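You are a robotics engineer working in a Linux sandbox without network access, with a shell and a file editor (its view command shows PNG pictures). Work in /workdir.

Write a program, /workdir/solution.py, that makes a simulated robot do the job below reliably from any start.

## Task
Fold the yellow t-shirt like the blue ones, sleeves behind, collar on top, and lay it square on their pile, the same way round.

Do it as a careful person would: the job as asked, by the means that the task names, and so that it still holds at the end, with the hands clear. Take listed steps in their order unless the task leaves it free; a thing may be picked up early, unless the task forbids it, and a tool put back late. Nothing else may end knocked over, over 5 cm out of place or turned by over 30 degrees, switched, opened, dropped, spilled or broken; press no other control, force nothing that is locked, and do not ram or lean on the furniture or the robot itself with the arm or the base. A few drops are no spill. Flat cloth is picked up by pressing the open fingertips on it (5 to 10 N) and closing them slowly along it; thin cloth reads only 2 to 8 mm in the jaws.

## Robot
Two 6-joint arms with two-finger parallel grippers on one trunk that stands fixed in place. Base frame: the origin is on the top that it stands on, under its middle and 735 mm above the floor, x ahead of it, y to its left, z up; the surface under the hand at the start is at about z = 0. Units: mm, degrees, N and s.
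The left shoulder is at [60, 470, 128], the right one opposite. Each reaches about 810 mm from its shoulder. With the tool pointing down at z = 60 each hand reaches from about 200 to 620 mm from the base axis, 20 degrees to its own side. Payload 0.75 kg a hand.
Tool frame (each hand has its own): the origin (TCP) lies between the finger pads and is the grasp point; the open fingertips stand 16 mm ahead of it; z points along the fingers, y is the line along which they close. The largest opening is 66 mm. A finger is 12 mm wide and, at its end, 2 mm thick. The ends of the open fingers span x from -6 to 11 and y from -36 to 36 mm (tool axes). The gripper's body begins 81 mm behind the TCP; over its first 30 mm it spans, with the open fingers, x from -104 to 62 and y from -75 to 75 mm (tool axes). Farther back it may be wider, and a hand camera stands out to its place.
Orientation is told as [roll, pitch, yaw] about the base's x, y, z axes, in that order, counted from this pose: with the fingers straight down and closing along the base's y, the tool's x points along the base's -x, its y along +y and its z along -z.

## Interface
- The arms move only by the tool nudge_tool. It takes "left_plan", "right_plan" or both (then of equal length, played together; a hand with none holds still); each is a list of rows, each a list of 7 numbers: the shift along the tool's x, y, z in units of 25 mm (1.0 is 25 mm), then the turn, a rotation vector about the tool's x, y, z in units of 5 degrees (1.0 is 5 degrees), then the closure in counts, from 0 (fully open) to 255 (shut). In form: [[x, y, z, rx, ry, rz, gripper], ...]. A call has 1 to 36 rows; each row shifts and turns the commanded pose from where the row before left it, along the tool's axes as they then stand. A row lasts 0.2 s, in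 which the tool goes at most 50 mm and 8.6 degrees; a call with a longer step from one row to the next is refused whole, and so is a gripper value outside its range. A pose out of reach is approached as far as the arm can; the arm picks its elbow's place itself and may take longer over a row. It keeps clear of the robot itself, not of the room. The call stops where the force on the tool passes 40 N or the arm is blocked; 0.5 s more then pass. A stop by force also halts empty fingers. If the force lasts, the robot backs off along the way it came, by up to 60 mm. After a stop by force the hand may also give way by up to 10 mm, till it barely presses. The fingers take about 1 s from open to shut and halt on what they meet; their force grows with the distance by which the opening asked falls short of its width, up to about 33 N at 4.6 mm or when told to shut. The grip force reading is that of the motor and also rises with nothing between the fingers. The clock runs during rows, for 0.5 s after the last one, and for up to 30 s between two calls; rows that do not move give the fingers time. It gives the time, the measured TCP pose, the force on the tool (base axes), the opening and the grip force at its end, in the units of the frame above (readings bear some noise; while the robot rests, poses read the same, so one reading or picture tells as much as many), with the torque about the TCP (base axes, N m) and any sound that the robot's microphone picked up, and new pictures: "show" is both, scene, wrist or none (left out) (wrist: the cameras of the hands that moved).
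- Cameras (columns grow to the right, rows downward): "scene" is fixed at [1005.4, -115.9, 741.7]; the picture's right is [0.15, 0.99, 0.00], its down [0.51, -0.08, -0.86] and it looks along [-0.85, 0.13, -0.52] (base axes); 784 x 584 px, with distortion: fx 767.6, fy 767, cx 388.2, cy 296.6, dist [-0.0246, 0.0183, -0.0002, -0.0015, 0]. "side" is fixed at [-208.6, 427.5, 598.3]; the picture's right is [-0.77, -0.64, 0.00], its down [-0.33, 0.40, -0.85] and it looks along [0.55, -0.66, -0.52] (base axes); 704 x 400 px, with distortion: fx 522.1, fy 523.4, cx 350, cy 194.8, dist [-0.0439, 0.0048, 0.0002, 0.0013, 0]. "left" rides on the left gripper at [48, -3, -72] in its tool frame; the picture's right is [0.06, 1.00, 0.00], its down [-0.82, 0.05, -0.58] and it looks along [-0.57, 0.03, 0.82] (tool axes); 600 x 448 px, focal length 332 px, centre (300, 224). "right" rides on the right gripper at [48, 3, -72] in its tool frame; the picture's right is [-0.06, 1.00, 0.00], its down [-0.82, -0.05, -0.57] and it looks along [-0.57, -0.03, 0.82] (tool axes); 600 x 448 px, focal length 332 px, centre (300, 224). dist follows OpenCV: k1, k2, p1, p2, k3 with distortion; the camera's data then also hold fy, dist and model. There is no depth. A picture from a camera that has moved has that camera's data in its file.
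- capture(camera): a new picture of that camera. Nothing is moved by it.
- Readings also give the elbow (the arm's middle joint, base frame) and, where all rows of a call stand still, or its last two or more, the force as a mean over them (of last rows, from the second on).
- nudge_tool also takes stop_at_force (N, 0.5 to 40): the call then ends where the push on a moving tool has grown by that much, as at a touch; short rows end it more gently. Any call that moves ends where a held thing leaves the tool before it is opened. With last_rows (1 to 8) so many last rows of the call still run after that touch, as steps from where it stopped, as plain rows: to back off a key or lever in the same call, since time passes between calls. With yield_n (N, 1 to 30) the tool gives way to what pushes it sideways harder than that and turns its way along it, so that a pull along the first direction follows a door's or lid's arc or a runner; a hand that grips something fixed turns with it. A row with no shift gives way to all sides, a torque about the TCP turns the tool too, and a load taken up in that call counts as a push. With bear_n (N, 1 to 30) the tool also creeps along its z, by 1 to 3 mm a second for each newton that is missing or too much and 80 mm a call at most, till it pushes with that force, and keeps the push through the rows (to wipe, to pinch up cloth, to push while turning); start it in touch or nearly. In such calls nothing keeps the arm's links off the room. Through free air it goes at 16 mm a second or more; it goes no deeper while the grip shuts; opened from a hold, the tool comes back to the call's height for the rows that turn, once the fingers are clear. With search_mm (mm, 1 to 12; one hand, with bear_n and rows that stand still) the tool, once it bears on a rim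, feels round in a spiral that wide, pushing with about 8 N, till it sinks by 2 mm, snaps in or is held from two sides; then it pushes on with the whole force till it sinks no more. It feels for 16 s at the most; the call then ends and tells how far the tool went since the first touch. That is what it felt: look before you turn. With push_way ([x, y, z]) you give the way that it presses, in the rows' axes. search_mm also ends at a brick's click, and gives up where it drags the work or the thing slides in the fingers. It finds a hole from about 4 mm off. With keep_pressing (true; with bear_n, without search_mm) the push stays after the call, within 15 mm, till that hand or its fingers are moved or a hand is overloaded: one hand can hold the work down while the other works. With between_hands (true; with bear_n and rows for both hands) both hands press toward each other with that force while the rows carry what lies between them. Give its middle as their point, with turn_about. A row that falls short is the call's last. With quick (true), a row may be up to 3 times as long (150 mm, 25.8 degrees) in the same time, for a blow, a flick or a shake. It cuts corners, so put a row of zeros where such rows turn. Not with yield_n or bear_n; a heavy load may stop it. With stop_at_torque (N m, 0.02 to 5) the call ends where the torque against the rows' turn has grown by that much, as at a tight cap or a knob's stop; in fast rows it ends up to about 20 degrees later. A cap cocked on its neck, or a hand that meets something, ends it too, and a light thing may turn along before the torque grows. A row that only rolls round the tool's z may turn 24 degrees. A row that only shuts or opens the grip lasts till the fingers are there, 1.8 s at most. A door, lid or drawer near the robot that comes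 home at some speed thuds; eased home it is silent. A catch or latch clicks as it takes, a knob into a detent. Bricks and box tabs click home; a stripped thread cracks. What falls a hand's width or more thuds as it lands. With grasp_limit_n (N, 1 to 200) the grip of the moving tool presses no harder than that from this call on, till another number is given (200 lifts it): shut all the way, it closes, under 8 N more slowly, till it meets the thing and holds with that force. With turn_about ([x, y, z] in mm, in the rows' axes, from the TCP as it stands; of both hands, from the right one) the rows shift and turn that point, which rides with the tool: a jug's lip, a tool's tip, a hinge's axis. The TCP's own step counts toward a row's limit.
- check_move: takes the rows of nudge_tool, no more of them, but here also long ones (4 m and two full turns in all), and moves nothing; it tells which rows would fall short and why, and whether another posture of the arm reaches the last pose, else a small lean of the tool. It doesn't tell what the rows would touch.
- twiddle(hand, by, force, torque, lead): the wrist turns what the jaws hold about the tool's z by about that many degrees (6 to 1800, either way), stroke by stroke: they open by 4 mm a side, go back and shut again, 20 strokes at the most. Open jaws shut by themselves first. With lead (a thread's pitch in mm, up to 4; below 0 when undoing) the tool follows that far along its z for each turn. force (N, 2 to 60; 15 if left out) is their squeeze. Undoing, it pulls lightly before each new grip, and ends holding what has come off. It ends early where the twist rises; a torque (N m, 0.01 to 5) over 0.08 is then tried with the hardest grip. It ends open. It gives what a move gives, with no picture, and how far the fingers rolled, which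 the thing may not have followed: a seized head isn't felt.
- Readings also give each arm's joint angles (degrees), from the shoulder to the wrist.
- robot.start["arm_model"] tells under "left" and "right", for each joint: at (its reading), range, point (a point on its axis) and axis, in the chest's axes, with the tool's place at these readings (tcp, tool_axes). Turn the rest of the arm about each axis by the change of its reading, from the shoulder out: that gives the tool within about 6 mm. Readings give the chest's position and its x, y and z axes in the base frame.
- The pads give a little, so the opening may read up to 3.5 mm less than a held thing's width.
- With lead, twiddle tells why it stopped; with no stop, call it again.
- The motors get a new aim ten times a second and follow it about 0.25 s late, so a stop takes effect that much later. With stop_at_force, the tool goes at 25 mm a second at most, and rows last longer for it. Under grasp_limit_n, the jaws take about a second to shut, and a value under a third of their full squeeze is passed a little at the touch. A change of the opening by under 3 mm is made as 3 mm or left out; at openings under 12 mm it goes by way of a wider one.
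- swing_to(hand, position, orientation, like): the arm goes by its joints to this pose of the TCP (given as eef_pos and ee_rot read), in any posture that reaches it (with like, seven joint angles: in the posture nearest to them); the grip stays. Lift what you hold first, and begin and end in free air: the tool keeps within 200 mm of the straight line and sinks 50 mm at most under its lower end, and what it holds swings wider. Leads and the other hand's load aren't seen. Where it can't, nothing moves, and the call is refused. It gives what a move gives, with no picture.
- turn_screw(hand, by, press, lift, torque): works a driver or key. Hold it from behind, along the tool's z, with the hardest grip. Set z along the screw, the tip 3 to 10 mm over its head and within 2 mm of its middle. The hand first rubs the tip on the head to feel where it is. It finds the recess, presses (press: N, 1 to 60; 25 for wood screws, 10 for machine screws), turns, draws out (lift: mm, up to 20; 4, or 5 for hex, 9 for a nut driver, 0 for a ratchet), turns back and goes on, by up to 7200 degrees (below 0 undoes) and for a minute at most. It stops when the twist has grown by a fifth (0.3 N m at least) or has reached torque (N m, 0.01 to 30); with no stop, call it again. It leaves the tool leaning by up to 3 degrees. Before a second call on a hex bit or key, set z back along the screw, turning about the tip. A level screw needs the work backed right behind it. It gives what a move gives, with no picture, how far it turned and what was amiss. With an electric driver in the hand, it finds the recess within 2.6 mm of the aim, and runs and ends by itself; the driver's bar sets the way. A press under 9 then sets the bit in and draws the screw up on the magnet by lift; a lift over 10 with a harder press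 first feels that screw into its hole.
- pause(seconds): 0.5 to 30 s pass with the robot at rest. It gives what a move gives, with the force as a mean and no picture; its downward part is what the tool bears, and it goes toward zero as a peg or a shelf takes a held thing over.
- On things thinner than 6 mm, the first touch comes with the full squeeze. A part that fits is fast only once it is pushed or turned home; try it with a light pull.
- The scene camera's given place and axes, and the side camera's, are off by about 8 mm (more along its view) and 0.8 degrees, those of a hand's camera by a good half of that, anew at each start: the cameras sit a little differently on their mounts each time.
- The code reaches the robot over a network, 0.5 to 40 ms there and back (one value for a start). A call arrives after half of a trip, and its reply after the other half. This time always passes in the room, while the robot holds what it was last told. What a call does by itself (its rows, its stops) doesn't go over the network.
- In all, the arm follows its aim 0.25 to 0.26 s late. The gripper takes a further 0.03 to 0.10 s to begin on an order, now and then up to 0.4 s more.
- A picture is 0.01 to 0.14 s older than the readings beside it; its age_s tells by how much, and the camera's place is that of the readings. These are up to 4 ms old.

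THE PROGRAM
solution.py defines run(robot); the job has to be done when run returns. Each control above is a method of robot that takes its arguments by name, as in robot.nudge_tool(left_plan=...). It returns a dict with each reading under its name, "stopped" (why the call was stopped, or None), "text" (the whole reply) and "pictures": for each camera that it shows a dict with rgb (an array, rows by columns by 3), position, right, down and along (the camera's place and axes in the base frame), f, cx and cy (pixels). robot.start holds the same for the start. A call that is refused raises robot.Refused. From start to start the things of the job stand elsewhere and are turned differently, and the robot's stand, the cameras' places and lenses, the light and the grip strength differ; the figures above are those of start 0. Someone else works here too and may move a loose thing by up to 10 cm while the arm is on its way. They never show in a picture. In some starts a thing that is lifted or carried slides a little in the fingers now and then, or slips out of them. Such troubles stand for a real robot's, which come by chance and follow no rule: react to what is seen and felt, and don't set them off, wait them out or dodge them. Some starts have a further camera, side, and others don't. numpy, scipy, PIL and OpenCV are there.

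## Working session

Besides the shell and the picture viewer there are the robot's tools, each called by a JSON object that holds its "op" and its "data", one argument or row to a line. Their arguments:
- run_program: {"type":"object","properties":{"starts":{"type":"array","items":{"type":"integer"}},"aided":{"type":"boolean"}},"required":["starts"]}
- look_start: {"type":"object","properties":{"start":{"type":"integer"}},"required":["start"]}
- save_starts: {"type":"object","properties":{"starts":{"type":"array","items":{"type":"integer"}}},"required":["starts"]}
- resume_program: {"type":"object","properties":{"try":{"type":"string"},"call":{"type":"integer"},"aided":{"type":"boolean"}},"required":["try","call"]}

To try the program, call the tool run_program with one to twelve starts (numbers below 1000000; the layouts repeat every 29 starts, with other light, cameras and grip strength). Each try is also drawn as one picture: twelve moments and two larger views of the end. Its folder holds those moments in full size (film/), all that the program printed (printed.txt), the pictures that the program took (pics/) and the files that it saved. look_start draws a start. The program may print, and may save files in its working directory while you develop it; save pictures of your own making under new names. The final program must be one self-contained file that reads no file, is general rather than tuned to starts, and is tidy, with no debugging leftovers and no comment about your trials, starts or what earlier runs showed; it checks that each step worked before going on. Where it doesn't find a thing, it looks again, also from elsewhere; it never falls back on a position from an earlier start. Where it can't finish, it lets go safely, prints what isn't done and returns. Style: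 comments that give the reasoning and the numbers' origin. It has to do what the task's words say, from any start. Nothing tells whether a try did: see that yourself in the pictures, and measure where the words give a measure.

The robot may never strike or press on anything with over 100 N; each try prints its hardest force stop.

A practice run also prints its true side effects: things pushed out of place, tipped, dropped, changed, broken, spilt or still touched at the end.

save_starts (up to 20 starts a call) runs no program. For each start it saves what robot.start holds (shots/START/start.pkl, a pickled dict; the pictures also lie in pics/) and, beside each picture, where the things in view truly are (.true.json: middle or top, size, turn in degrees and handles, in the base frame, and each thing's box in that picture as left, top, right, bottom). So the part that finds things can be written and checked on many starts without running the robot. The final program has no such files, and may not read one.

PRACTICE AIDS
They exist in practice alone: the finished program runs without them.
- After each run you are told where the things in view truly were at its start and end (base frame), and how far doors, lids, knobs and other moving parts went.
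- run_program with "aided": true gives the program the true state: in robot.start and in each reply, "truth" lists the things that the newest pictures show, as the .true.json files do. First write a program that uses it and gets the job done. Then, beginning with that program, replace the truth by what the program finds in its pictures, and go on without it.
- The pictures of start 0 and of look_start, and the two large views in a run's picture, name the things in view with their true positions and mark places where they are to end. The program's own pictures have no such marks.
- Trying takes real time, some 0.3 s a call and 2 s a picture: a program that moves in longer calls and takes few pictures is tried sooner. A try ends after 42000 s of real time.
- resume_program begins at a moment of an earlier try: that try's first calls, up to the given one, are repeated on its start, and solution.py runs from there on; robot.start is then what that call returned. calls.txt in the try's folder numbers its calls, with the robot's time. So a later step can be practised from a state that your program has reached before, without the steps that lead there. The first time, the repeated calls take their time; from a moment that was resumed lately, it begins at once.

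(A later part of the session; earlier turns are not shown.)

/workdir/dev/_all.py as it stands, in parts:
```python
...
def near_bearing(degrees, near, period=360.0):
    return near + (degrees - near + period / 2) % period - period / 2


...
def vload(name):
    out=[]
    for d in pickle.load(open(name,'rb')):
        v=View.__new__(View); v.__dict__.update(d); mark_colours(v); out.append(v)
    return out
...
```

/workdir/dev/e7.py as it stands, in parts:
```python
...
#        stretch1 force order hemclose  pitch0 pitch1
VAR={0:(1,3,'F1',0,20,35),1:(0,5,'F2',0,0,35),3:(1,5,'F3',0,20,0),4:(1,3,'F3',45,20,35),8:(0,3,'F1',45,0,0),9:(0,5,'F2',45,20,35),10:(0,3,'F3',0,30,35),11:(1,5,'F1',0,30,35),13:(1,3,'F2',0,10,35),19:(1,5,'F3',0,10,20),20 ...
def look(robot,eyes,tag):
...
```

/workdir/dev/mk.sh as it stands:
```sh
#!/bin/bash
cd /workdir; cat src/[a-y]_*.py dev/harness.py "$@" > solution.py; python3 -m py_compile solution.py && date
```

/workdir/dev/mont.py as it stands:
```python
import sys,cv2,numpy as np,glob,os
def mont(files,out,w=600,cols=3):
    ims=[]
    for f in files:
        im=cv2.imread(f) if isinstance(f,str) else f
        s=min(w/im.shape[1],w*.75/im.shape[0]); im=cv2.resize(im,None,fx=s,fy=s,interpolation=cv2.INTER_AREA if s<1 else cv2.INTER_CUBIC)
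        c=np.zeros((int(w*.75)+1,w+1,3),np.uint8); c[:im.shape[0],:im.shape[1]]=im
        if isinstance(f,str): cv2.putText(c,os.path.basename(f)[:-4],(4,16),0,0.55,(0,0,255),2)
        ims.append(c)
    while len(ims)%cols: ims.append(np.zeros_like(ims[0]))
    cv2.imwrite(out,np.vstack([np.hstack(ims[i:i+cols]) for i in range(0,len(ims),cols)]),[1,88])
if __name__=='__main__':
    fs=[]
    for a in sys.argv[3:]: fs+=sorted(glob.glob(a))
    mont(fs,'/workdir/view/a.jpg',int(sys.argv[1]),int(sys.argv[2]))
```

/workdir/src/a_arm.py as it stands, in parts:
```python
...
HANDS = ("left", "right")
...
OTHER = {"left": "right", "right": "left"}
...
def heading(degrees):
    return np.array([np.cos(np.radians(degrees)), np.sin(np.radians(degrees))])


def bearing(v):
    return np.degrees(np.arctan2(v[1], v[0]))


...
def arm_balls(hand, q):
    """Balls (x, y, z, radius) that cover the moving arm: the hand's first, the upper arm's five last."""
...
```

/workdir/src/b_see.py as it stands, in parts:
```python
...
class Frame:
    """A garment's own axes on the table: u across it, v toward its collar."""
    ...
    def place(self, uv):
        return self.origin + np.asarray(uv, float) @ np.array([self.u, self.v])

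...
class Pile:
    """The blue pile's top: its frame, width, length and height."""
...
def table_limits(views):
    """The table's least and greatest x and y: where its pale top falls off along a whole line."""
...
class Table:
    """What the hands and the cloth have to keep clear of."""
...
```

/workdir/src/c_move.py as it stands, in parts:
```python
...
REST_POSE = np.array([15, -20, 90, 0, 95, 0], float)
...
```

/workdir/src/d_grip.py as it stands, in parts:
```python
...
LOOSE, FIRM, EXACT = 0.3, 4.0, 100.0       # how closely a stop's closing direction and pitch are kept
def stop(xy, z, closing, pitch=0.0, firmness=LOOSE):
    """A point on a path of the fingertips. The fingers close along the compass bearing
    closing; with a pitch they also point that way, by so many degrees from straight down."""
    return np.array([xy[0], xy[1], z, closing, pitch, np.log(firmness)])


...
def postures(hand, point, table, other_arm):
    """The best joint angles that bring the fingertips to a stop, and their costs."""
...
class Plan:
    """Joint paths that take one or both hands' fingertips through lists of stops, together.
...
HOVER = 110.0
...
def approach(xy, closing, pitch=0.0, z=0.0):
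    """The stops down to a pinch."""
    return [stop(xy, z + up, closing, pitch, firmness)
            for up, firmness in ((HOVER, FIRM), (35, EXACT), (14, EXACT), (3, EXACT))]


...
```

```bash
cd /workdir && cat src/a_arm.py src/b_see.py src/c_move.py dev/harness.py dev/fake.py dev/load.py; cat /tmp/t.py
```

```text
import itertools

import cv2
import numpy as np
from scipy import ndimage
from scipy.optimize import least_squares
from scipy.spatial.transform import Rotation

HANDS = ("left", "right")
SIDE = {"left": 1, "right": -1}
OTHER = {"left": "right", "right": "left"}
UP = np.array([0.0, 0.0, 1.0])


# ---------------------------------------------------------------- geometry

def unit(v):
    v = np.asarray(v, float)
    return v / max(np.linalg.norm(v), 1e-9)


def heading(degrees):
    return np.array([np.cos(np.radians(degrees)), np.sin(np.radians(degrees))])


def bearing(v):
    return np.degrees(np.arctan2(v[1], v[0]))


def across(v):
    """The level vector a quarter turn to the left of v."""
    return np.array([-v[1], v[0]])


def at(xy, z=0.0):
    return np.array([xy[0], xy[1], z], float)


def turn(axis, degrees):
    """Rotation matrices about an axis."""
    x, y, z = unit(axis)
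    k = np.array([[0, -z, y], [z, 0, -x], [-y, x, 0]])
    a = np.radians(degrees)[..., None, None]
    return np.eye(3) + np.sin(a) * k + (1 - np.cos(a)) * (k @ k)


def turn_between(a, b):
    """Rotation vector (degrees, in a's axes) that takes the frame a to b."""
    return Rotation.from_matrix(a.T @ b).as_rotvec(degrees=True)


def blend(a, b, t):
    """The frame that lies the fraction t of the way from a to b."""
    return a @ Rotation.from_rotvec(turn_between(a, b) * t, degrees=True).as_matrix()


# -------------------------------------------------------------- kinematics
# Link lengths and joint ranges are those of robot.start["arm_model"].

UPPER_ARM, FOREARM, WRIST_TO_TCP = 306.0, 300.0, 199.7
UPPER_ARM_CRANK = 11.22       # degrees that the elbow stands ahead of the upright at reading 0
TIP = 16.0                    # fingertips ahead of the TCP
X, Y, Z = np.eye(3)
FINGERS_DOWN = np.diag([-1.0, 1.0, -1.0])


def shoulder(hand):
    return np.array([60.0, 470.0 * SIDE[hand], 128.0])


def chain(hand, q):
    """Elbow, wrist, TCP and tool axes at the six joint angles q (or at many of them)."""
    s, q = SIDE[hand], np.moveaxis(q, -1, 0)
    swing = turn(Z, -s * q[0])
    fore = swing @ turn(Y, q[1] + q[2] - 90)
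    elbow = shoulder(hand) + UPPER_ARM * (swing @ turn(Y, q[1] + UPPER_ARM_CRANK))[..., 2]
    wrist = elbow + FOREARM * fore[..., 0]
    g = fore @ turn(X, -s * q[3]) @ turn(Y, q[4]) @ turn(X, -s * q[5])
    return elbow, wrist, wrist + WRIST_TO_TCP * g[..., 0], g[..., ::-1] * [-1, 1, 1]


def forward(hand, q):
    return chain(hand, q)[2:]


def inverse(hand, p, axes):
    """Joint angles for tool poses, elbow up and wrist bent downward. A pose beyond the
    arm's length gives an elbow angle under its range, by a degree for each mm."""
    s = SIDE[hand]
    w = np.moveaxis(p - WRIST_TO_TCP * axes[..., 2] - shoulder(hand), -1, 0)
    out, dist = np.hypot(w[0], w[1]), np.linalg.norm(w, axis=0)
    cosine = (UPPER_ARM ** 2 + dist ** 2 - FOREARM ** 2) / (2 * UPPER_ARM * dist)
    upper = np.arctan2(w[2], out) + np.arccos(np.clip(cosine, -1, 1))
    fore = np.degrees(np.arctan2(w[2] - UPPER_ARM * np.sin(upper), out - UPPER_ARM * np.cos(upper)))
    q1 = 90 - np.degrees(upper) - UPPER_ARM_CRANK
    q2 = 90 - q1 - fore - np.maximum(0.0, dist - UPPER_ARM - FOREARM)
    g = turn(Y, fore) @ turn(Z, -bearing(w)) @ (axes[..., ::-1] * [1, 1, -1])
    roll, bend, spin = np.degrees([np.arctan2(g[..., 1, 0], -g[..., 2, 0]), np.arccos(np.clip(g[..., 0, 0], -1, 1)),
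                                   np.arctan2(g[..., 0, 1], g[..., 0, 2])])
    return np.stack([-s * bearing(w), q1, q2, -s * roll, bend, -s * spin], -1)


# The joint ranges that are used: the elbow to 22 degrees (10 mm short of straight), the
# forearm's roll to 110 (beyond, the hand is upside down), the wrist's bend down to 12
# (where its two rolls line up).
USABLE_RANGE = np.array([[-175, 175], [-104, 70], [22, 178], [-110, 110], [12, 126], [-175, 175]])


def slack(q):
    """Degrees to the nearest end of a joint's usable range."""
    return np.minimum(q - USABLE_RANGE[:, 0], USABLE_RANGE[:, 1] - q).min(-1)


# The hand as balls in the tool frame (x, y, z, radius): fingers, the rail that they run
# on (75 mm to each side), the motor (to x = -104), the camera and the wrist.
HAND_BALLS = np.array([[0, 0, -5, 22], [0, 22, -45, 24], [0, -22, -45, 24], [0, 50, -98, 28],
                       [0, -50, -98, 28], [0, 0, -105, 40], [-68, 0, -105, 38], [52, 0, -85, 32],
                       [0, 0, -155, 42], [0, 0, -200, 45]], float)


def arm_balls(hand, q):
    """Balls (x, y, z, radius) that cover the moving arm: the hand's first, the upper arm's five last."""
    elbow, wrist, p, axes = chain(hand, q)
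    centres = [p + axes @ ball[:3] for ball in HAND_BALLS]
    centres += [wrist + (elbow - wrist) * t for t in np.linspace(0.17, 1, 6)]
    centres += [elbow + (shoulder(hand) - elbow) * t for t in np.linspace(0.2, 1, 5)]
    centres = np.stack(centres, -2)
    radii = np.r_[HAND_BALLS[:, 3], [42] * 6, [45] * 5]
    return np.concatenate([centres, np.broadcast_to(radii[:, None], centres.shape[:-1] + (1,))], -1)


def gap(a, b):
    """Least distance of each set of balls in a from the one set b."""
    squares = (a[..., :3] ** 2).sum(-1)[..., None] + (b[:, :3] ** 2).sum(-1) - 2 * a[..., :3] @ b[:, :3].T
    return (np.sqrt(np.abs(squares)) - a[..., 3:] - b[:, 3]).min((-1, -2))


# The trunk is a pole on a round foot; each arm stands on a plate.
POLE_FOOT, ARM_PLATE = 45.0, 110.0
POLE_BALLS = np.array([[0, 0, 20, 50]] + [[0, 0, z, 28] for z in range(60, 700, 35)] + [[20, 0, 740, 70]], float)
BASE_BALLS = np.array([[60, y, z, r] for y in (470, -470) for z, r in ((-30, 110), (60, 75), (125, 65))], float)
FIXED_BALLS = np.vstack([POLE_BALLS, BASE_BALLS])

# A hand camera's place and its axes (right, down, along) in the tool frame.
CAMERA_PLACE = {hand: np.array([48.0, -3.0 * SIDE[hand], -72.0]) for hand in HANDS}
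CAMERA_AXES = {hand: Rotation.from_matrix(np.transpose(
    [[0.06 * s, 1, 0], [-0.82, 0.05 * s, -0.575], [-0.57, 0.03 * s, 0.82]])).as_matrix() for hand, s in SIDE.items()}


def camera_pose(hand, place, target, top):
    """The tool pose that puts the camera at a place, looking at a target, with the
    picture's top toward the compass bearing top."""
    along = unit(np.subtract(target, place))
    down = -unit(at(heading(top)) - along * (at(heading(top)) @ along))
    axes = np.c_[np.cross(down, along), down, along] @ CAMERA_AXES[hand].T
    return place - axes @ CAMERA_PLACE[hand], axes


class Trouble(Exception):
    """A step did not work out; the caller lets go and looks again."""


class Arms:
    """Moves the hands by their true poses: the readings plus each joint's zero error."""

    def __init__(self, robot):
        self.robot = robot
        self.state = robot.start
        self.zero_error = {hand: np.zeros(6) for hand in HANDS}
        self.mount_error = {hand: np.zeros(6) for hand in HANDS}
        self.closure = {hand: 0 for hand in HANDS}

    def read_pose(self, hand):
        axes = Rotation.from_euler("xyz", self.state[hand + "_ee_rot"], degrees=True).as_matrix()
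        return np.array(self.state[hand + "_eef_pos"], float), axes @ FINGERS_DOWN

    def joints(self, hand):
        return inverse(hand, *self.read_pose(hand)) + self.zero_error[hand]

    def pose(self, hand):
        return forward(hand, self.joints(hand))

    def width(self, hand):
        return self.state[hand + "_width"]

    def rows(self, hand, path, closure):
        """Rows that lead along a path of true joint angles. They start from the measured
        pose, so that sag and friction never add up from one call to the next."""
        p, axes = self.read_pose(hand)
        rows = []
        for q, count in zip(path, np.broadcast_to(closure, len(path))):
            new_p, new_axes = forward(hand, q - self.zero_error[hand])
            step = np.r_[axes.T @ (new_p - p) / 25, turn_between(axes, new_axes) / 5]
            rows.append([float(v) for v in step] + [int(count)])
            p, axes = new_p, new_axes
        return rows

    def call(self, rows, **options):
        """Plays rows, 36 to a call. Tells whether they all ran."""
        for first in range(0, len(next(iter(rows.values()))), 36):
            plans = {hand + "_plan": plan[first:first + 36] for hand, plan in rows.items()}
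            self.state = self.robot.nudge_tool(**plans, **options)
            for hand in rows:
                self.closure[hand] = plans[hand + "_plan"][-1][6]
            if self.state["stopped"] or "out of reach" in self.state["text"]:
                return False
        return True

    def play(self, paths, closure=None, step=45.0, **options):
        """Moves hands together through lists of joint angles. Rows are put in between
        where a step would be longer than step mm or than a row's 8.6 degrees."""
        paths = {hand: [self.joints(hand)] + list(path) for hand, path in paths.items()}
        most = 24.0 if options.get("quick") else 8.0
        fine = {hand: [] for hand in paths}
        for i in range(len(next(iter(paths.values()))) - 1):
            for parts in itertools.count(1):
                legs = {hand: np.linspace(path[i], path[i + 1], parts + 1) for hand, path in paths.items()}
                poses = [[forward(hand, q) for q in leg] for hand, leg in legs.items()]
                if all(np.linalg.norm(b[0] - a[0]) <= step and np.linalg.norm(turn_between(a[1], b[1])) <= most
                       for leg in poses for a, b in zip(leg, leg[1:])):
                    break
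            for hand, leg in legs.items():
                fine[hand].extend(leg[1:])
        closure = closure or {}
        return self.call({hand: self.rows(hand, path, closure.get(hand, self.closure[hand]))
                          for hand, path in fine.items()}, **options)

    def line(self, goals, step=40.0, **options):
        """Moves hands together on straight lines to tool poses."""
        now = {hand: self.pose(hand) for hand in goals}
        parts = int(max(max(np.linalg.norm(p - now[hand][0]) / step,
                            np.linalg.norm(turn_between(now[hand][1], axes)) / 7.5)
                        for hand, (p, axes) in goals.items())) + 1
        return self.play({hand: [inverse(hand, now[hand][0] + (p - now[hand][0]) * t, blend(now[hand][1], axes, t))
                                 for t in np.linspace(0, 1, parts + 1)[1:]]
                          for hand, (p, axes) in goals.items()}, **options)

    def still(self, closures, count=1, **options):
        """Rows that stand still and only set the fingers."""
        return self.call({hand: [[0.0] * 6 + [int(c)] for c in np.broadcast_to(closure, count)]
                          for hand, closure in closures.items()}, **options)

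    def shoot(self, hand):
        return View(self, hand, self.robot.capture(camera=hand)["pictures"][hand])


class View:
    """One picture of a hand camera, with the joint angles at which it was taken."""

    def __init__(self, arms, hand, picture):
        self.hand, self.rgb, self.f = hand, np.asarray(picture["rgb"]), picture["f"]
        self.centre = np.array([picture["cx"], picture["cy"]]) - 0.5
        self.read = {h: inverse(h, *arms.read_pose(h)) for h in HANDS}
        p, axes = forward(hand, self.read[hand])
        given = Rotation.from_matrix(np.transpose([picture[k] for k in ("right", "down", "along")])).as_matrix()
        self.mount = axes.T @ (picture["position"] - p), axes.T @ given
        self.locate(arms.zero_error[hand], arms.mount_error[hand])

    def locate(self, zero_error, mount_error):
        p, axes = forward(self.hand, self.read[self.hand] + zero_error)
        self.place = p + axes @ (self.mount[0] + mount_error[:3])
        self.axes = axes @ self.mount[1] @ Rotation.from_rotvec(mount_error[3:], degrees=True).as_matrix()

    def pixels(self, points):
        local = (points - self.place) @ self.axes
        return local[..., :2] / np.maximum(local[..., 2:], 1.0) * self.f + self.centre

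    def rays(self, pixels):
        """Unit rays in the camera's own axes."""
        rays = np.c_[(pixels - self.centre) / self.f, np.ones(len(pixels))]
        return rays / np.linalg.norm(rays, axis=1, keepdims=True)


# ------------------------------------------------------------- calibration

def match_views(views):
    """SIFT matches between all pairs of views: the two views' numbers and the two rays."""
    sift = cv2.SIFT_create(1500, contrastThreshold=0.012)
    found = []
    for view in views:
        # The arms move from view to view, so nothing on them or at their outline may count.
        allowed = cv2.erode(view.clear.astype(np.uint8), np.ones((11, 11), np.uint8))
        points, looks = sift.detectAndCompute(cv2.cvtColor(view.rgb, cv2.COLOR_RGB2GRAY), allowed)
        found.append(None if len(points) < 10 else
                     (view.rays(np.array([k.pt for k in points])), np.sqrt(looks / looks.sum(1, keepdims=True))))
    matches = []
    for i, j in itertools.combinations([i for i, f in enumerate(found) if f], 2):
        alike = found[i][1] @ found[j][1].T
        best = alike.argmax(1)
        second, first = np.sqrt(np.maximum(2 - 2 * np.partition(alike, -2, axis=1)[:, -2:], 0)).T
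        good = np.flatnonzero((first < 0.75 * second) & (alike.argmax(0)[best] == np.arange(len(best))))
        # At most 60 a pair, so that two nearly equal views do not outvote the rest.
        good = good[np.argsort((first / (second + 1e-9))[good])[:60]]
        matches += [(i, j, found[i][0][k], found[j][0][best[k]]) for k in good]
    return [np.array(column) for column in zip(*matches)]


def calibrate(arms, views):
    """Finds the joints' zero errors and the cameras' mounting errors: with the right ones,
    the two rays to a thing seen in two views meet. Returns the share of matches that do."""
    first, second, rays_a, rays_b = match_views(views)

    def misses(x):
        for view in views:
            view.locate(*x.reshape(2, 2, 6)[HANDS.index(view.hand)])
        places, axes = np.array([v.place for v in views]), np.array([v.axes for v in views])
        a, b = np.einsum("nij,nj->ni", axes[first], rays_a), np.einsum("nij,nj->ni", axes[second], rays_b)
        base = places[second] - places[first]
        na, nb = np.cross(base, a), np.cross(base, b)
        return views[0].f * (na * b).sum(1) / np.sqrt((na ** 2).sum(1) + (nb ** 2).sum(1) + 1e-6)

    # Expected sizes: the tool is said to be off by some mm and 2 to 6 degrees, which leaves
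    # little to the big joints; a camera's mount by some 4 mm and half a degree.
    spread = np.tile([1.0, 0.6, 0.6, 2, 2, 2, 3, 3, 3, 0.4, 0.4, 0.4], 2)
    x = np.zeros(24)
    for tolerance in np.repeat([20, 8, 3, 1.5], 4):      # pixels; false matches drop out as it narrows
        miss = misses(x)
        slope = np.stack([(misses(x + 1e-3 * e) - miss) / 1e-3 for e in np.eye(24)], 1)
        # Matches of one view share its joints' play, so they count as if good to 3 pixels only.
        weighted = slope.T / (1 + (miss / tolerance) ** 2) ** 2 / 3.0 ** 2
< truncated lines 321-450 >

class Frame:
    """A garment's own axes on the table: u across it, v toward its collar."""

    def __init__(self, origin, forward):
        self.origin, self.v = np.asarray(origin, float), unit(forward)
        self.u = -across(self.v)

    def place(self, uv):
        return self.origin + np.asarray(uv, float) @ np.array([self.u, self.v])

    def local(self, xy):
        return (np.asarray(xy, float) - self.origin) @ np.array([self.u, self.v]).T

    def grid(self, width, length, spacing=CELL):
        """Places that cover a rectangle about the origin: rows along v, columns along u."""
        u, v = (np.arange(-size / 2, size / 2 + 1e-6, spacing) for size in (width, length))
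        return self.place(np.stack(np.broadcast_arrays(u[None, :], v[:, None]), -1))


def box_of(mask):
    """The frame (v along the longer side), width and length of the least rectangle round a patch."""
    a, b, c, _ = cv2.boxPoints(cv2.minAreaRect(np.float32(rim(mask))))
    short, long = sorted((b - a, c - b), key=np.linalg.norm)
    return Frame((a + c) / 2, long), np.linalg.norm(short) + CELL, np.linalg.norm(long) + CELL


def fine_detail(image):
    """Light and dark lines some 3 to 8 cells wide, as shares of the brightness around them."""
    return cv2.GaussianBlur(image, (0, 0), 1.0) / (cv2.GaussianBlur(image, (0, 0), 4.0) + 0.02) - 1


def surface_height(views, points, heights):
    """The height at which the views, laid on these places, agree best on the weave and seams."""
    scores = []
    for height in heights:
        total, weight, own = 0.0, 0.0, 0.0
        for view in views:
            laid, quality = project(view, view.colour.sum(2), height, points)
            quality = cv2.erode(quality, disc(6))
            detail = np.tanh(fine_detail(laid) / 0.02) * quality
            total, own, weight = total + detail, own + detail ** 2, weight + quality
        scores.append((total ** 2 - own).sum() / ((weight ** 2).sum() + 1e-9))
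    return heights[np.argmax(ndimage.gaussian_filter1d(scores, 1.0))]


class Pile:
    """The blue pile's top: its frame, width, length and height."""

    def __init__(self, views, height=None):
        self.mask = footprint(views, "blue", height or 30.0)
        if area(self.mask) < 100 ** 2:
            raise Trouble("the blue pile is not in view")
        frame, width, length = box_of(self.mask)
        if height is None:
            height = surface_height(views, frame.grid(width - 50, length - 50), np.arange(10.0, 100, 3))
            self.mask = footprint(views, "blue", height)
            frame, width, length = box_of(self.mask)
        # The collar's rib and seams are the only lines on the top, so they tell its end.
        lines = fine_detail(sample(top_view(views, height)[0].sum(2), frame.grid(0.55 * width, length - 44))) ** 2
        third = len(lines) // 3
        self.frame = Frame(frame.origin, frame.v if lines[-third:].mean() > lines[:third].mean() else -frame.v)
        self.width, self.length, self.height = width, length, height
        tops = self.frame.grid(width - 40, length - 40, spacing=(width - 40) / 4).reshape(-1, 2)
        self.balls = np.c_[tops, np.full(len(tops), height - 22), np.full(len(tops), 28)]


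def table_limits(views):
    """The table's least and greatest x and y: where its pale top falls off along a whole line."""
    colour, seen = top_view(views, 0.0)
    cloth = (colour.max(2) > 0.4) & ((colour[..., 2] > 1.2 * colour[..., 0]) | (colour[..., 0] > 1.5 * colour[..., 2]))
    pale = np.where(cv2.dilate(np.uint8(cloth), disc(4)), np.nan, colour.min(2) * seen)
    limits = np.zeros((2, 2))
    # The robot stands on the table, so the edges lie beyond the pole's foot and the arms' plates.
    for axis, (strip, along, inner) in enumerate([(pale[:, np.abs(MAP_Y) < 300], MAP_X, (-40, 300)),
                                                  (pale[MAP_X > 200].T, MAP_Y, (-550, 550))]):
        for end, outward in enumerate((-1, 1)):
            drop = np.nansum(np.clip(outward * (strip[:-4] - strip[4:]), 0, 0.25), axis=1)
            limits[end, axis] = along[2 + np.argmax(drop * (outward * (along[2:-2] - inner[end]) > 0))]
    return limits


class Table:
    """What the hands and the cloth have to keep clear of."""

    def __init__(self, limits, pile):
        self.limits, self.pile = limits, pile
        self.balls = np.vstack([FIXED_BALLS, pile.balls])
        self.room = ndimage.distance_transform_edt(~pile.mask) * CELL - 6
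        for xy, radius in [((0, 0), POLE_FOOT)] + [(shoulder(hand)[:2], ARM_PLATE) for hand in HANDS]:
            self.room = np.minimum(self.room, np.linalg.norm(MAP_POINTS - xy, axis=2) - radius)

    def inside(self, xy):
        """How far places lie inside the table's edges."""
        return np.minimum(xy - self.limits[0], self.limits[1] - xy).min(-1)


# ------------------------------------------------------------------ moving

# Poses (joint angles, the same for both arms) that spread each joint widely while the
# camera keeps the middle of the table in view: that tells the zero errors apart.
CALIBRATION_POSES = np.array([
    [40, 15, 65, 15, 105, -30], [85, 5, 50, -50, 110, -115], [75, -50, 140, -30, 45, -65],
    [85, -30, 115, -50, 65, -60], [-30, -50, 140, 80, 110, 90], [-10, 5, 75, 75, 100, 120],
    [20, 15, 85, 60, 85, 125], [50, -30, 130, 35, 40, 100], [55, -35, 125, 50, 35, 125],
    [25, -60, 150, 65, 40, 140]], float)
# Poses from which the two cameras between them see the whole table past their fingers.
SURVEY_POSES = np.array([[69, -15, 77, -18, 83, -139], [50, -10, 77, -29, 97, -125]], float)
# Out of the way: over the table's end, fingers 300 mm up.
REST_POSE = np.array([15, -20, 90, 0, 95, 0], float)


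def clearance(joints, floor):
    """The least room that the arms have: to each other, the robot's fixed parts, and a
    level floor at this height."""
    balls = {hand: arm_balls(hand, q) for hand, q in joints.items()}
    room = [gap(*balls.values())] if len(balls) > 1 else []
    for b in balls.values():
        room += [gap(b[:-5], FIXED_BALLS), (b[:-5, 2] - b[:-5, 3]).min() - floor]
    return min(room)


def travel(arms, goals, floor=110.0):
    """Takes empty hands to joint angles through free air: straight there if that is
    clear, else one after the other, else by way of the rest pose."""
    now = {hand: arms.joints(hand) for hand in HANDS}
    end = {**now, **goals}

    def resting(pose, hands):
        # The wrist may go on rolling toward its goal meanwhile.
        return {h: np.r_[REST_POSE[:5], (now[h][5] + end[h][5]) / 2] if h in hands else pose[h] for h in HANDS}

    routes = [[end]] + [[{**now, hand: end[hand]}, end] for hand in goals]
    routes += [[resting(now, goals), end]] + [[resting(now, HANDS), end]]
    routes += [[resting(now, HANDS), resting(end, [hand]), end] for hand in HANDS]

    def room(route):
        return min(clearance({h: a[h] + (b[h] - a[h]) * t for h in HANDS}, floor)
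                   for a, b in zip([now] + route, route) for t in np.linspace(0, 1, 9))

    enough = min(15.0, clearance(now, floor) - 3, clearance(end, floor) - 3)
    route = next((r for r in routes if room(r) >= enough), None) or max(routes, key=room)
    moving = [h for h in HANDS if any(np.abs(pose[h] - now[h]).max() > 0.5 for pose in route)]
    if moving and not arms.play({h: [pose[h] for pose in route] for h in moving}):
        raise Trouble("an arm was stopped on its way")


class Eyes:
    """Takes the hand pictures."""

    def __init__(self, arms):
        self.arms = arms
        self.fingers = {}

    def tour(self, poses, cameras=HANDS):
        views = []
        for goals in poses:
            travel(self.arms, goals)
            views += [self.arms.shoot(hand) for hand in cameras]
        for hand in HANDS:
            if hand not in self.fingers:
                self.fingers[hand] = own_fingers([v for v in views if v.hand == hand])
        for view in views:
            mark_clear(self.arms, view, self.fingers[view.hand])
            mark_colours(view)
        return views

    def calibrate(self):
        views = self.tour([{hand: q for hand in HANDS} for q in CALIBRATION_POSES])
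        return views, calibrate(self.arms, views)

    def survey(self):
        return self.tour([{hand: q for hand in HANDS} for q in SURVEY_POSES])

    def inspect(self, xy):
        """Three pictures of a place from the nearer arm: from above and from two opposite sides."""
        hand = min(HANDS, key=lambda h: np.linalg.norm(xy - shoulder(h)[:2]))
        aside = 170 * unit(across(xy - shoulder(hand)[:2]))
        poses = []
        for offset in (-aside, 0 * aside, aside):
            options = []
            for shift, height, top in itertools.product(((0, 0), (80, 0), (-80, 0), (0, 80), (0, -80)), (450, 390),
                                                        range(0, 360, 20)):
                # Aimed 70 mm beyond, the place shows where the gap between the fingers is wide.
                q = inverse(hand, *camera_pose(hand, at(xy + offset + shift, height), at(xy + 70 * heading(top)), top))
                cost = np.linalg.norm(shift) / 40 + (450 - height) / 60 + abs(q[5]) / 90 + abs(q[3]) / 90
                options.append((cost + 100 * (slack(q) < 5), q))
            options.sort(key=lambda option: option[0])
            goals = ({hand: q, OTHER[hand]: REST_POSE} for cost, q in options if cost < 100)
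            poses += list(itertools.islice((goal for goal in goals if clearance(goal, 130) > 20), 1))
        return self.tour(poses, [hand])
# ---- development harness
import os, pickle, time, re, sys
T0=time.time()
START=int(re.search(r'start(\d+)',os.getcwd()).group(1)) if re.search(r'start(\d+)',os.getcwd()) else -1
def log(*a):
    with open('log.txt','a') as f: print(*a,file=f)
np.set_printoptions(precision=1,suppress=True,linewidth=200)
class Spy:
    def __init__(s,robot): s.r=robot; s.start=robot.start; s.Refused=robot.Refused; s.n=0; s.truth=robot.start.get('truth'); s.t=0
    def __getattr__(s,name):
        def f(**kw):
            t=time.time(); r=getattr(s.r,name)(**kw); s.n+=1
            if r.get('truth'): s.truth=r['truth']
            if name!='capture':
                hs=[h for h in HANDS if h+'_plan' in kw]
                odd=[x[:150] for x in r['text'].split('\n') if not re.match(r'(t:|left_|right_|chest|(left|right) joints allow)',x)]
                log(f"  c{s.n} t={r['t']} (+{r['t']-s.t:.1f} sim, {time.time()-t:.0f} real)",len(kw.get(hs[0]+'_plan')) if hs else name,{k:v for k,v in kw.items() if 'plan' not in k} or '',*[f"{h[0]}:{np.round(r[h+'_eef_pos']).astype(int).tolist()} F{np.round(r[h+'_ft_force']).astype(int).tolist()} w{r[h+'_width']}" for h in hs],odd or '')
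                s.t=r['t']
            return r
        return f
def shirt_truth(robot):
    return ([t for t in robot.truth or [] if 'yellow' in t['name']] or [None])[0]
def save_top(name,colour):
    cv2.imwrite(name+'.jpg',np.clip(colour[::-1,::-1,::-1]*215,0,255).astype(np.uint8))
def snap(robot,tag,cams=('scene','side')):
    for c in cams:
        r=robot.capture(camera=c); cv2.imwrite(f's{robot.n:03d}_{tag}_{c}.jpg',np.asarray(r['pictures'][c]['rgb'])[...,::-1])
    t=shirt_truth(robot)
    log(tag,'call',robot.n,{k:t[k] for k in ('own_corners','neck','lies_open','top_z')} if t else '')
def dump(name,obj):
    pickle.dump(obj,open(name+'.pkl','wb'))
def vdump(name,views): dump(name,[{k:x for k,x in v.__dict__.items() if k not in('colour','printed','shirt','blue')} for v in views])
def vload(name):
    out=[]
    for d in pickle.load(open(name,'rb')):
        v=View.__new__(View); v.__dict__.update(d); mark_colours(v); out.append(v)
    return out
def setup(robot,fresh=False):
    robot=Spy(robot); arms=Arms(robot); eyes=Eyes(arms); f=f'/workdir/cal/{START}.pkl'
    if os.path.exists(f) and not fresh:
        arms.zero_error,arms.mount_error,eyes.fingers=pickle.load(open(f,'rb'))
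        arms.closure={h:0 if arms.width(h)>20 else 255 for h in HANDS}
    else:
        t=time.process_time(); views,share=eyes.calibrate(); log('calib',share,len(views),time.process_time()-t,arms.zero_error,arms.mount_error)
        os.makedirs('/workdir/cal',exist_ok=True); pickle.dump((arms.zero_error,arms.mount_error,eyes.fingers),open(f,'wb')); vdump('calviews',views)
    return robot,arms,eyes
"""Dry run of solution.py: a kinematic stand-in robot that replays saved views."""
import sys; sys.path.insert(0,'/workdir/dev')
import os,pickle,numpy as np,runpy
from scipy.spatial.transform import Rotation
class Fake:
    class Refused(Exception): pass
    def __init__(s,start):
        s.start=pickle.load(open(f'/workdir/shots/{start%29}/start.pkl','rb')); s.st=dict(s.start); s.st.update(stopped=None,text='',t=0)
    def nudge_tool(s,**kw):
        st=dict(s.st); D=np.diag([-1.,1,-1])
        for h in ('left','right'):
            if h+'_plan' not in kw: continue
            assert 1<=len(kw[h+'_plan'])<=36
            p=np.array(st[h+'_eef_pos'],float); R=Rotation.from_euler('xyz',st[h+'_ee_rot'],degrees=True).as_matrix()@D
            for r in kw[h+'_plan']:
                assert np.linalg.norm(r[:3])<=2*(3 if kw.get('quick') else 1) and np.linalg.norm(r[3:6])*5<=8.6*(3 if kw.get('quick') else 1),r
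                p=p+R@r[:3]*25; R=R@Rotation.from_rotvec(np.array(r[3:6])*5,degrees=True).as_matrix(); st['t']+=.2/len([k for k in kw if 'plan' in k])
            st[h+'_eef_pos']=p; st[h+'_ee_rot']=Rotation.from_matrix(R@D).as_euler('xyz',degrees=True); st[h+'_width']=max(3.0,round(66*(1-r[6]/255),1))
        st['t']=round(st['t']+.5,1); s.st=st; return st
    def capture(s,camera): return {**s.st,'pictures':s.start['pictures']}
import glob,os,sys
_src=''.join(open(f).read() for f in sorted(glob.glob('/workdir/src/[a-y]_*.py')))+open('/workdir/dev/harness.py').read()
open('/workdir/dev/_all.py','w').write(_src)
sys.path.insert(0,'/workdir/dev')
from _all import *
from mont import mont
def log(*a): print(*a)
import _all; _all.log=log

import json
def start_truth(s):
    out={}
    for f in sorted(glob.glob(f'/workdir/shots/{s%29}/pics/*.true.json')):
        for t in json.load(open(f))['things']:
            if 'yellow' in t['name']: out['shirt']=t
            elif 'blue' in t['name'] and t['centre'][2]>25: out['pile']=t
    return out
import sys; sys.path.insert(0,'/workdir/dev')
from fake import *
for S in (9,26):
    os.makedirs(f'/tmp/dry_start{S}',exist_ok=True); os.chdir(f'/tmp/dry_start{S}'); open('log.txt','w')
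    import types; M=types.ModuleType('M'); exec(open('/workdir/solution.py').read(),M.__dict__)
    seq=iter(['0','1']+['2']*20)
    M.Eyes.survey=lambda s:M.vload(f'/workdir/runs/010_start{S}/v_{next(seq)}.pkl'); ins=M.Eyes.inspect
    M.Eyes.inspect=lambda s,xy:(print(len(ins(s,xy))),M.vload(f'/workdir/runs/010_start{S}/v_0.pkl'))[1]; M.vdump=lambda *a:0
    M.run(Fake(S)); os.system('grep -v "^  c" log.txt | grep -v " call " | cut -c1-150')
```

```bash
cd /workdir && sed -n 318,330p src/a_arm.py; sed -n 1,125p src/b_see.py
```

```text
        slope = np.stack([(misses(x + 1e-3 * e) - miss) / 1e-3 for e in np.eye(24)], 1)
        # Matches of one view share its joints' play, so they count as if good to 3 pixels only.
        weighted = slope.T / (1 + (miss / tolerance) ** 2) ** 2 / 3.0 ** 2
        x -= np.linalg.solve(weighted @ slope + np.diag(spread ** -2.0), weighted @ miss + x / spread ** 2)
    for hand, (zero_error, mount_error) in zip(HANDS, x.reshape(2, 2, 6)):
        arms.zero_error[hand], arms.mount_error[hand] = zero_error, mount_error
    return np.mean(np.abs(misses(x)) < 1.5)


# ------------------------------------------------------------------ seeing
# Everything is read from a top view of the table that is put together from hand pictures.

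CELL = 2.0                                   # mm a cell of the top view
MAP_X, MAP_Y = np.arange(-220, 780, CELL), np.arange(-780, 780, CELL)
MAP_POINTS = np.stack(np.broadcast_arrays(MAP_X[:, None], MAP_Y[None, :]), -1)


def cells(xy):
    """(column, row) in the top view, as OpenCV counts them."""
    xy = np.asarray(xy, float)
    return np.stack([xy[..., 1] - MAP_Y[0], xy[..., 0] - MAP_X[0]], -1) / CELL


def places(cell):
    cell = np.asarray(cell, float)
    return np.stack([cell[..., 1] * CELL + MAP_X[0], cell[..., 0] * CELL + MAP_Y[0]], -1)


def sample(grid, xy):
    """The top view's values at places on the table."""
    c = np.rint(cells(xy)).astype(int)
    return grid[np.clip(c[..., 1], 0, grid.shape[0] - 1), np.clip(c[..., 0], 0, grid.shape[1] - 1)]


def disc(radius):
    size = 2 * int(radius) + 1
    return cv2.getStructuringElement(cv2.MORPH_ELLIPSE, (size, size))


def largest_patch(mask):
    count, labels, stats, _ = cv2.connectedComponentsWithStats(mask.astype(np.uint8))
    return labels == 1 + np.argmax(stats[1:, cv2.CC_STAT_AREA]) if count > 1 else np.zeros(mask.shape, bool)


def own_fingers(views):
    """The pixels that a camera's own open fingers hide: those that stay dark in all views."""
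    light = np.percentile([v.rgb.max(2) for v in views], 85, axis=0)
    dark = cv2.morphologyEx((light < 0.55 * np.median(light[:100])).astype(np.uint8), cv2.MORPH_OPEN, disc(3))
    mask = np.zeros_like(dark)
    middle = dark.shape[1] // 2
    for half in (np.s_[:, :middle], np.s_[:, middle:]):
        finger = np.zeros_like(dark)
        finger[half] = largest_patch(dark[half])
        if finger.any():
            cv2.fillConvexPoly(mask, cv2.convexHull(cv2.findNonZero(finger)), 1)
    return cv2.dilate(mask, disc(5)) > 0


def mark_clear(arms, view, fingers):
    """Notes on the view which pixels no part of the robot can hide."""
    other = OTHER[view.hand]
    hidden = fingers.astype(np.uint8)
    for *centre, radius in arm_balls(other, view.read[other] + arms.zero_error[other]):
        depth = (centre - view.place) @ view.axes[:, 2]
        distance = np.linalg.norm(centre - view.place)
        if depth > 0.4 * distance:       # else it is far outside the picture
            cv2.circle(hidden, tuple(np.int32(view.pixels(np.array(centre)))),
                       int((radius + 12) * view.f * distance / depth ** 2), 1, -1)
    view.clear = hidden == 0


def mark_colours(view):
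    """Notes on the view its colours as shares of the table's white, which takes out the
    colour cast, and which pixels show what. In such shares of red, green and blue the
    shirt is 1 : 0.88 : 0.44, its print 1 : 0.41 : 0.32 and the pile 0.5 : 0.73 : 1."""
    rgb = cv2.GaussianBlur(view.rgb.astype(np.float32), (0, 0), 0.6)
    low, high = rgb.min(2), rgb.max(2)
    pale = view.clear & (low > 0.68 * high)
    pale &= high >= np.percentile(high[pale], 50) if pale.any() else False
    view.colour = rgb / (np.median(rgb[pale], axis=0) if pale.any() else np.float32(200))
    r, g, b = np.moveaxis(view.colour, -1, 0) + 0.02
    view.printed = (r > 1.6 * g) & (r > 0.25)
    warm = view.printed | (r > 0.97 * g) & (b < 0.72 * r) & (g > 1.25 * b) & (r > 0.12)
    # Other colours of the print and dark creases count where the shirt surrounds them.
    view.shirt = warm | ndimage.binary_fill_holes(warm) & ((b < 0.8 * g) | (b < 0.25))
    view.blue = (b > 1.35 * r) & (b > 1.12 * g)


def project(view, image, height, points=MAP_POINTS):
    """An image of the view laid on the level plane at this height, and how well each cell
    is seen: 0 where hidden, and the more, the nearer and the more from above."""
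    points = np.dstack([points, np.full(points.shape[:2], height)])
    pixels = view.pixels(points).astype(np.float32)
    seen = cv2.remap(view.clear.astype(np.float32), pixels, None, cv2.INTER_LINEAR) > 0.99
    distance = np.linalg.norm(points - view.place, axis=2)
    quality = seen * (view.place[2] - height) / distance * (500.0 / distance) ** 2
    return cv2.remap(image.astype(np.float32), pixels, None, cv2.INTER_LINEAR), quality.astype(np.float32)


def top_view(views, height=2.0):
    """The colours of each cell from the view that sees it best, and whether any does."""
    colour = np.zeros(MAP_POINTS.shape[:2] + (3,), np.float32)
    best = np.zeros(MAP_POINTS.shape[:2], np.float32)
    for view in views:
        laid, quality = project(view, view.colour, height)
        colour[quality > best] = laid[quality > best]
        best = np.maximum(best, quality)
    return colour, best > 0


def footprint(views, kind, height):
    """The cells that the shirt or the blue pile fills at this height. One picture shows a
    tall thing stretched away from the camera, so a cell counts only if no view sees past it."""
    found = np.zeros(MAP_POINTS.shape[:2], bool)
    bare = found.copy()
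    for view in views:
        laid, quality = project(view, np.dstack([getattr(view, kind), view.shirt | view.blue]), height)
        found |= (quality > 0) & (laid[..., 0] > 0.5)
        bare |= (quality > 0) & (laid[..., 1] < 0.5)
    return largest_patch(cv2.morphologyEx(np.uint8(found & ~bare), cv2.MORPH_OPEN, disc(2)))


def area(mask):
    return mask.sum() * CELL ** 2


def rim(mask, spacing=3.0):
    """A patch's outline as evenly spaced places, counter-clockwise seen from above."""
    points = places(max(cv2.findContours(np.uint8(mask), cv2.RETR_EXTERNAL, cv2.CHAIN_APPROX_NONE)[0], key=len)[:, 0])
    points = ndimage.gaussian_filter1d(points, 1.0, axis=0, mode="wrap")
    ring = np.vstack([points, points[:1]])
    along = np.r_[0, np.cumsum(np.linalg.norm(np.diff(ring, axis=0), axis=1))]
```

```bash
cd /workdir && sed -i "s/26:(1,5,'F1',45,20,35)/26:(1,5,'F1',45,20,0)/" dev/e7.py && bash dev/mk.sh dev/e7.py && python /tmp/t.py 2>&1 | tail -40
```

```text
plans [21351, 173]
pinch {'right': 3.0}
VAR (1, 5, 'F1', 45, 20, 0)
plan 79.53600815345024
pinch {'right': 3.0, 'left': 3.0}
taut 300.00000000000006
spot 2.928946693744299 [210. 195.] -20.0
plan 63.06845683066555
plan 101.96644562346191
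pinch {'left': 3.0, 'right': 3.0}
taut 268.96421296367305
spot 13.000366720144484 [520.  30.] 150.0
plan 90.17740758162869
rms 4.13294501908096
fold -1 hem [-131.1    6. ]
plans [115, 11]
pinch {'right': 3.0}
frame [515.3  26.7] 149.47937342930587
fold 1 hem [145.9  11.9]
plans [7, 8893]
pinch {'left': 3.0}
frame [517.2  29.3] 149.8863314711287
fold -1 sl [-180.4  287. ]
plans [10, 62]
pinch {'left': 3.0}
frame [517.2  29.3] 149.88629481474368
fold 1 sl [184.4 307.9]
plans [3, 13073]
pinch {'left': 3.0}
frame [517.2  29.3] 149.8863088078803
plans [31220, 75]
pinch {'right': 3.0, 'left': 3.0}
pile [ 181.5 -114.1] 2.287687967846136 180.93916 213.99419 37.0
packet 384.5061325435306 425.2520071813354
plans [3444, 1118]
pinch {'right': 3.0}
3
3
3
3
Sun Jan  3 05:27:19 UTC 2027
```

```bash
cd /workdir && cat > /tmp/t2.py <<'E'
import sys; sys.path.insert(0,'/workdir/dev')
from load import *
views=vload('/workdir/runs/010_start26/v_0.pkl'); pile=Pile(views); table=Table(table_limits(views),pile); print(table.limits)
F=Frame((517,29),heading(150)); length=215; P=pile.frame
for pitch1 in (0,20,35):
    xy=F.place((0,215)); cl=bearing(F.v); cl2=near_bearing(bearing(-P.v),cl); H=pile.height; D=length-20; end=-length/2+12
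    way=approach(xy,cl,20,3)+[stop(xy+F.v*40,90,cl,0,1.),stop(xy+F.v*150,D+40,cl),stop(P.place((0,end+D+50)),H+D+30,cl2),stop(P.place((0,end+D+10)),H+D-15,cl2,0,1.),
        stop(P.place((0,end+40)),H+45,cl2,-pitch1,FIRM),stop(P.place((0,end)),H+12,cl2,-pitch1,FIRM),stop(P.place((0,end-20)),H+45,cl2,-pitch1,1.),stop(P.place((0,end-20)),H+HOVER,cl2,-pitch1)]
    for h in HANDS:
        p=Plan({h:way},table,spacing=30); print(pitch1,h,p.cost,[round(postures(h,s,table,arm_balls(OTHER[h],REST_POSE))[1].min()) for s in way])
E
python /tmp/t2.py
```

```text
[[ -56. -594.]
 [ 660.  700.]]
0 left 24.445898513479673 [0, 0, 0, 0, 0, 0, 1, 1, 0, 0, 0, 1]
0 right 41.51829982816388 [1, 1, 1, 1, 1, 2, 0, 0, 0, 0, 0, 0]
20 left 36.277858627054094 [0, 0, 0, 0, 0, 0, 1, 1, 1, 3, 1, 1]
20 right 45.88405890190265 [1, 1, 1, 1, 1, 2, 0, 0, 0, 0, 0, 0]
35 left 57.36407384054451 [0, 0, 0, 0, 0, 0, 1, 1, 4, 9, 3, 2]
35 right 48.54987835747216 [1, 1, 1, 1, 1, 2, 0, 0, 0, 0, 0, 0]
```

```bash
cd /workdir && sed -i "s/26:(1,5,'F1',45,20,0)/26:(1,5,'F1',45,20,35)/" dev/e7.py && bash dev/mk.sh dev/e7.py
```

```text
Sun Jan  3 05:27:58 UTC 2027
```

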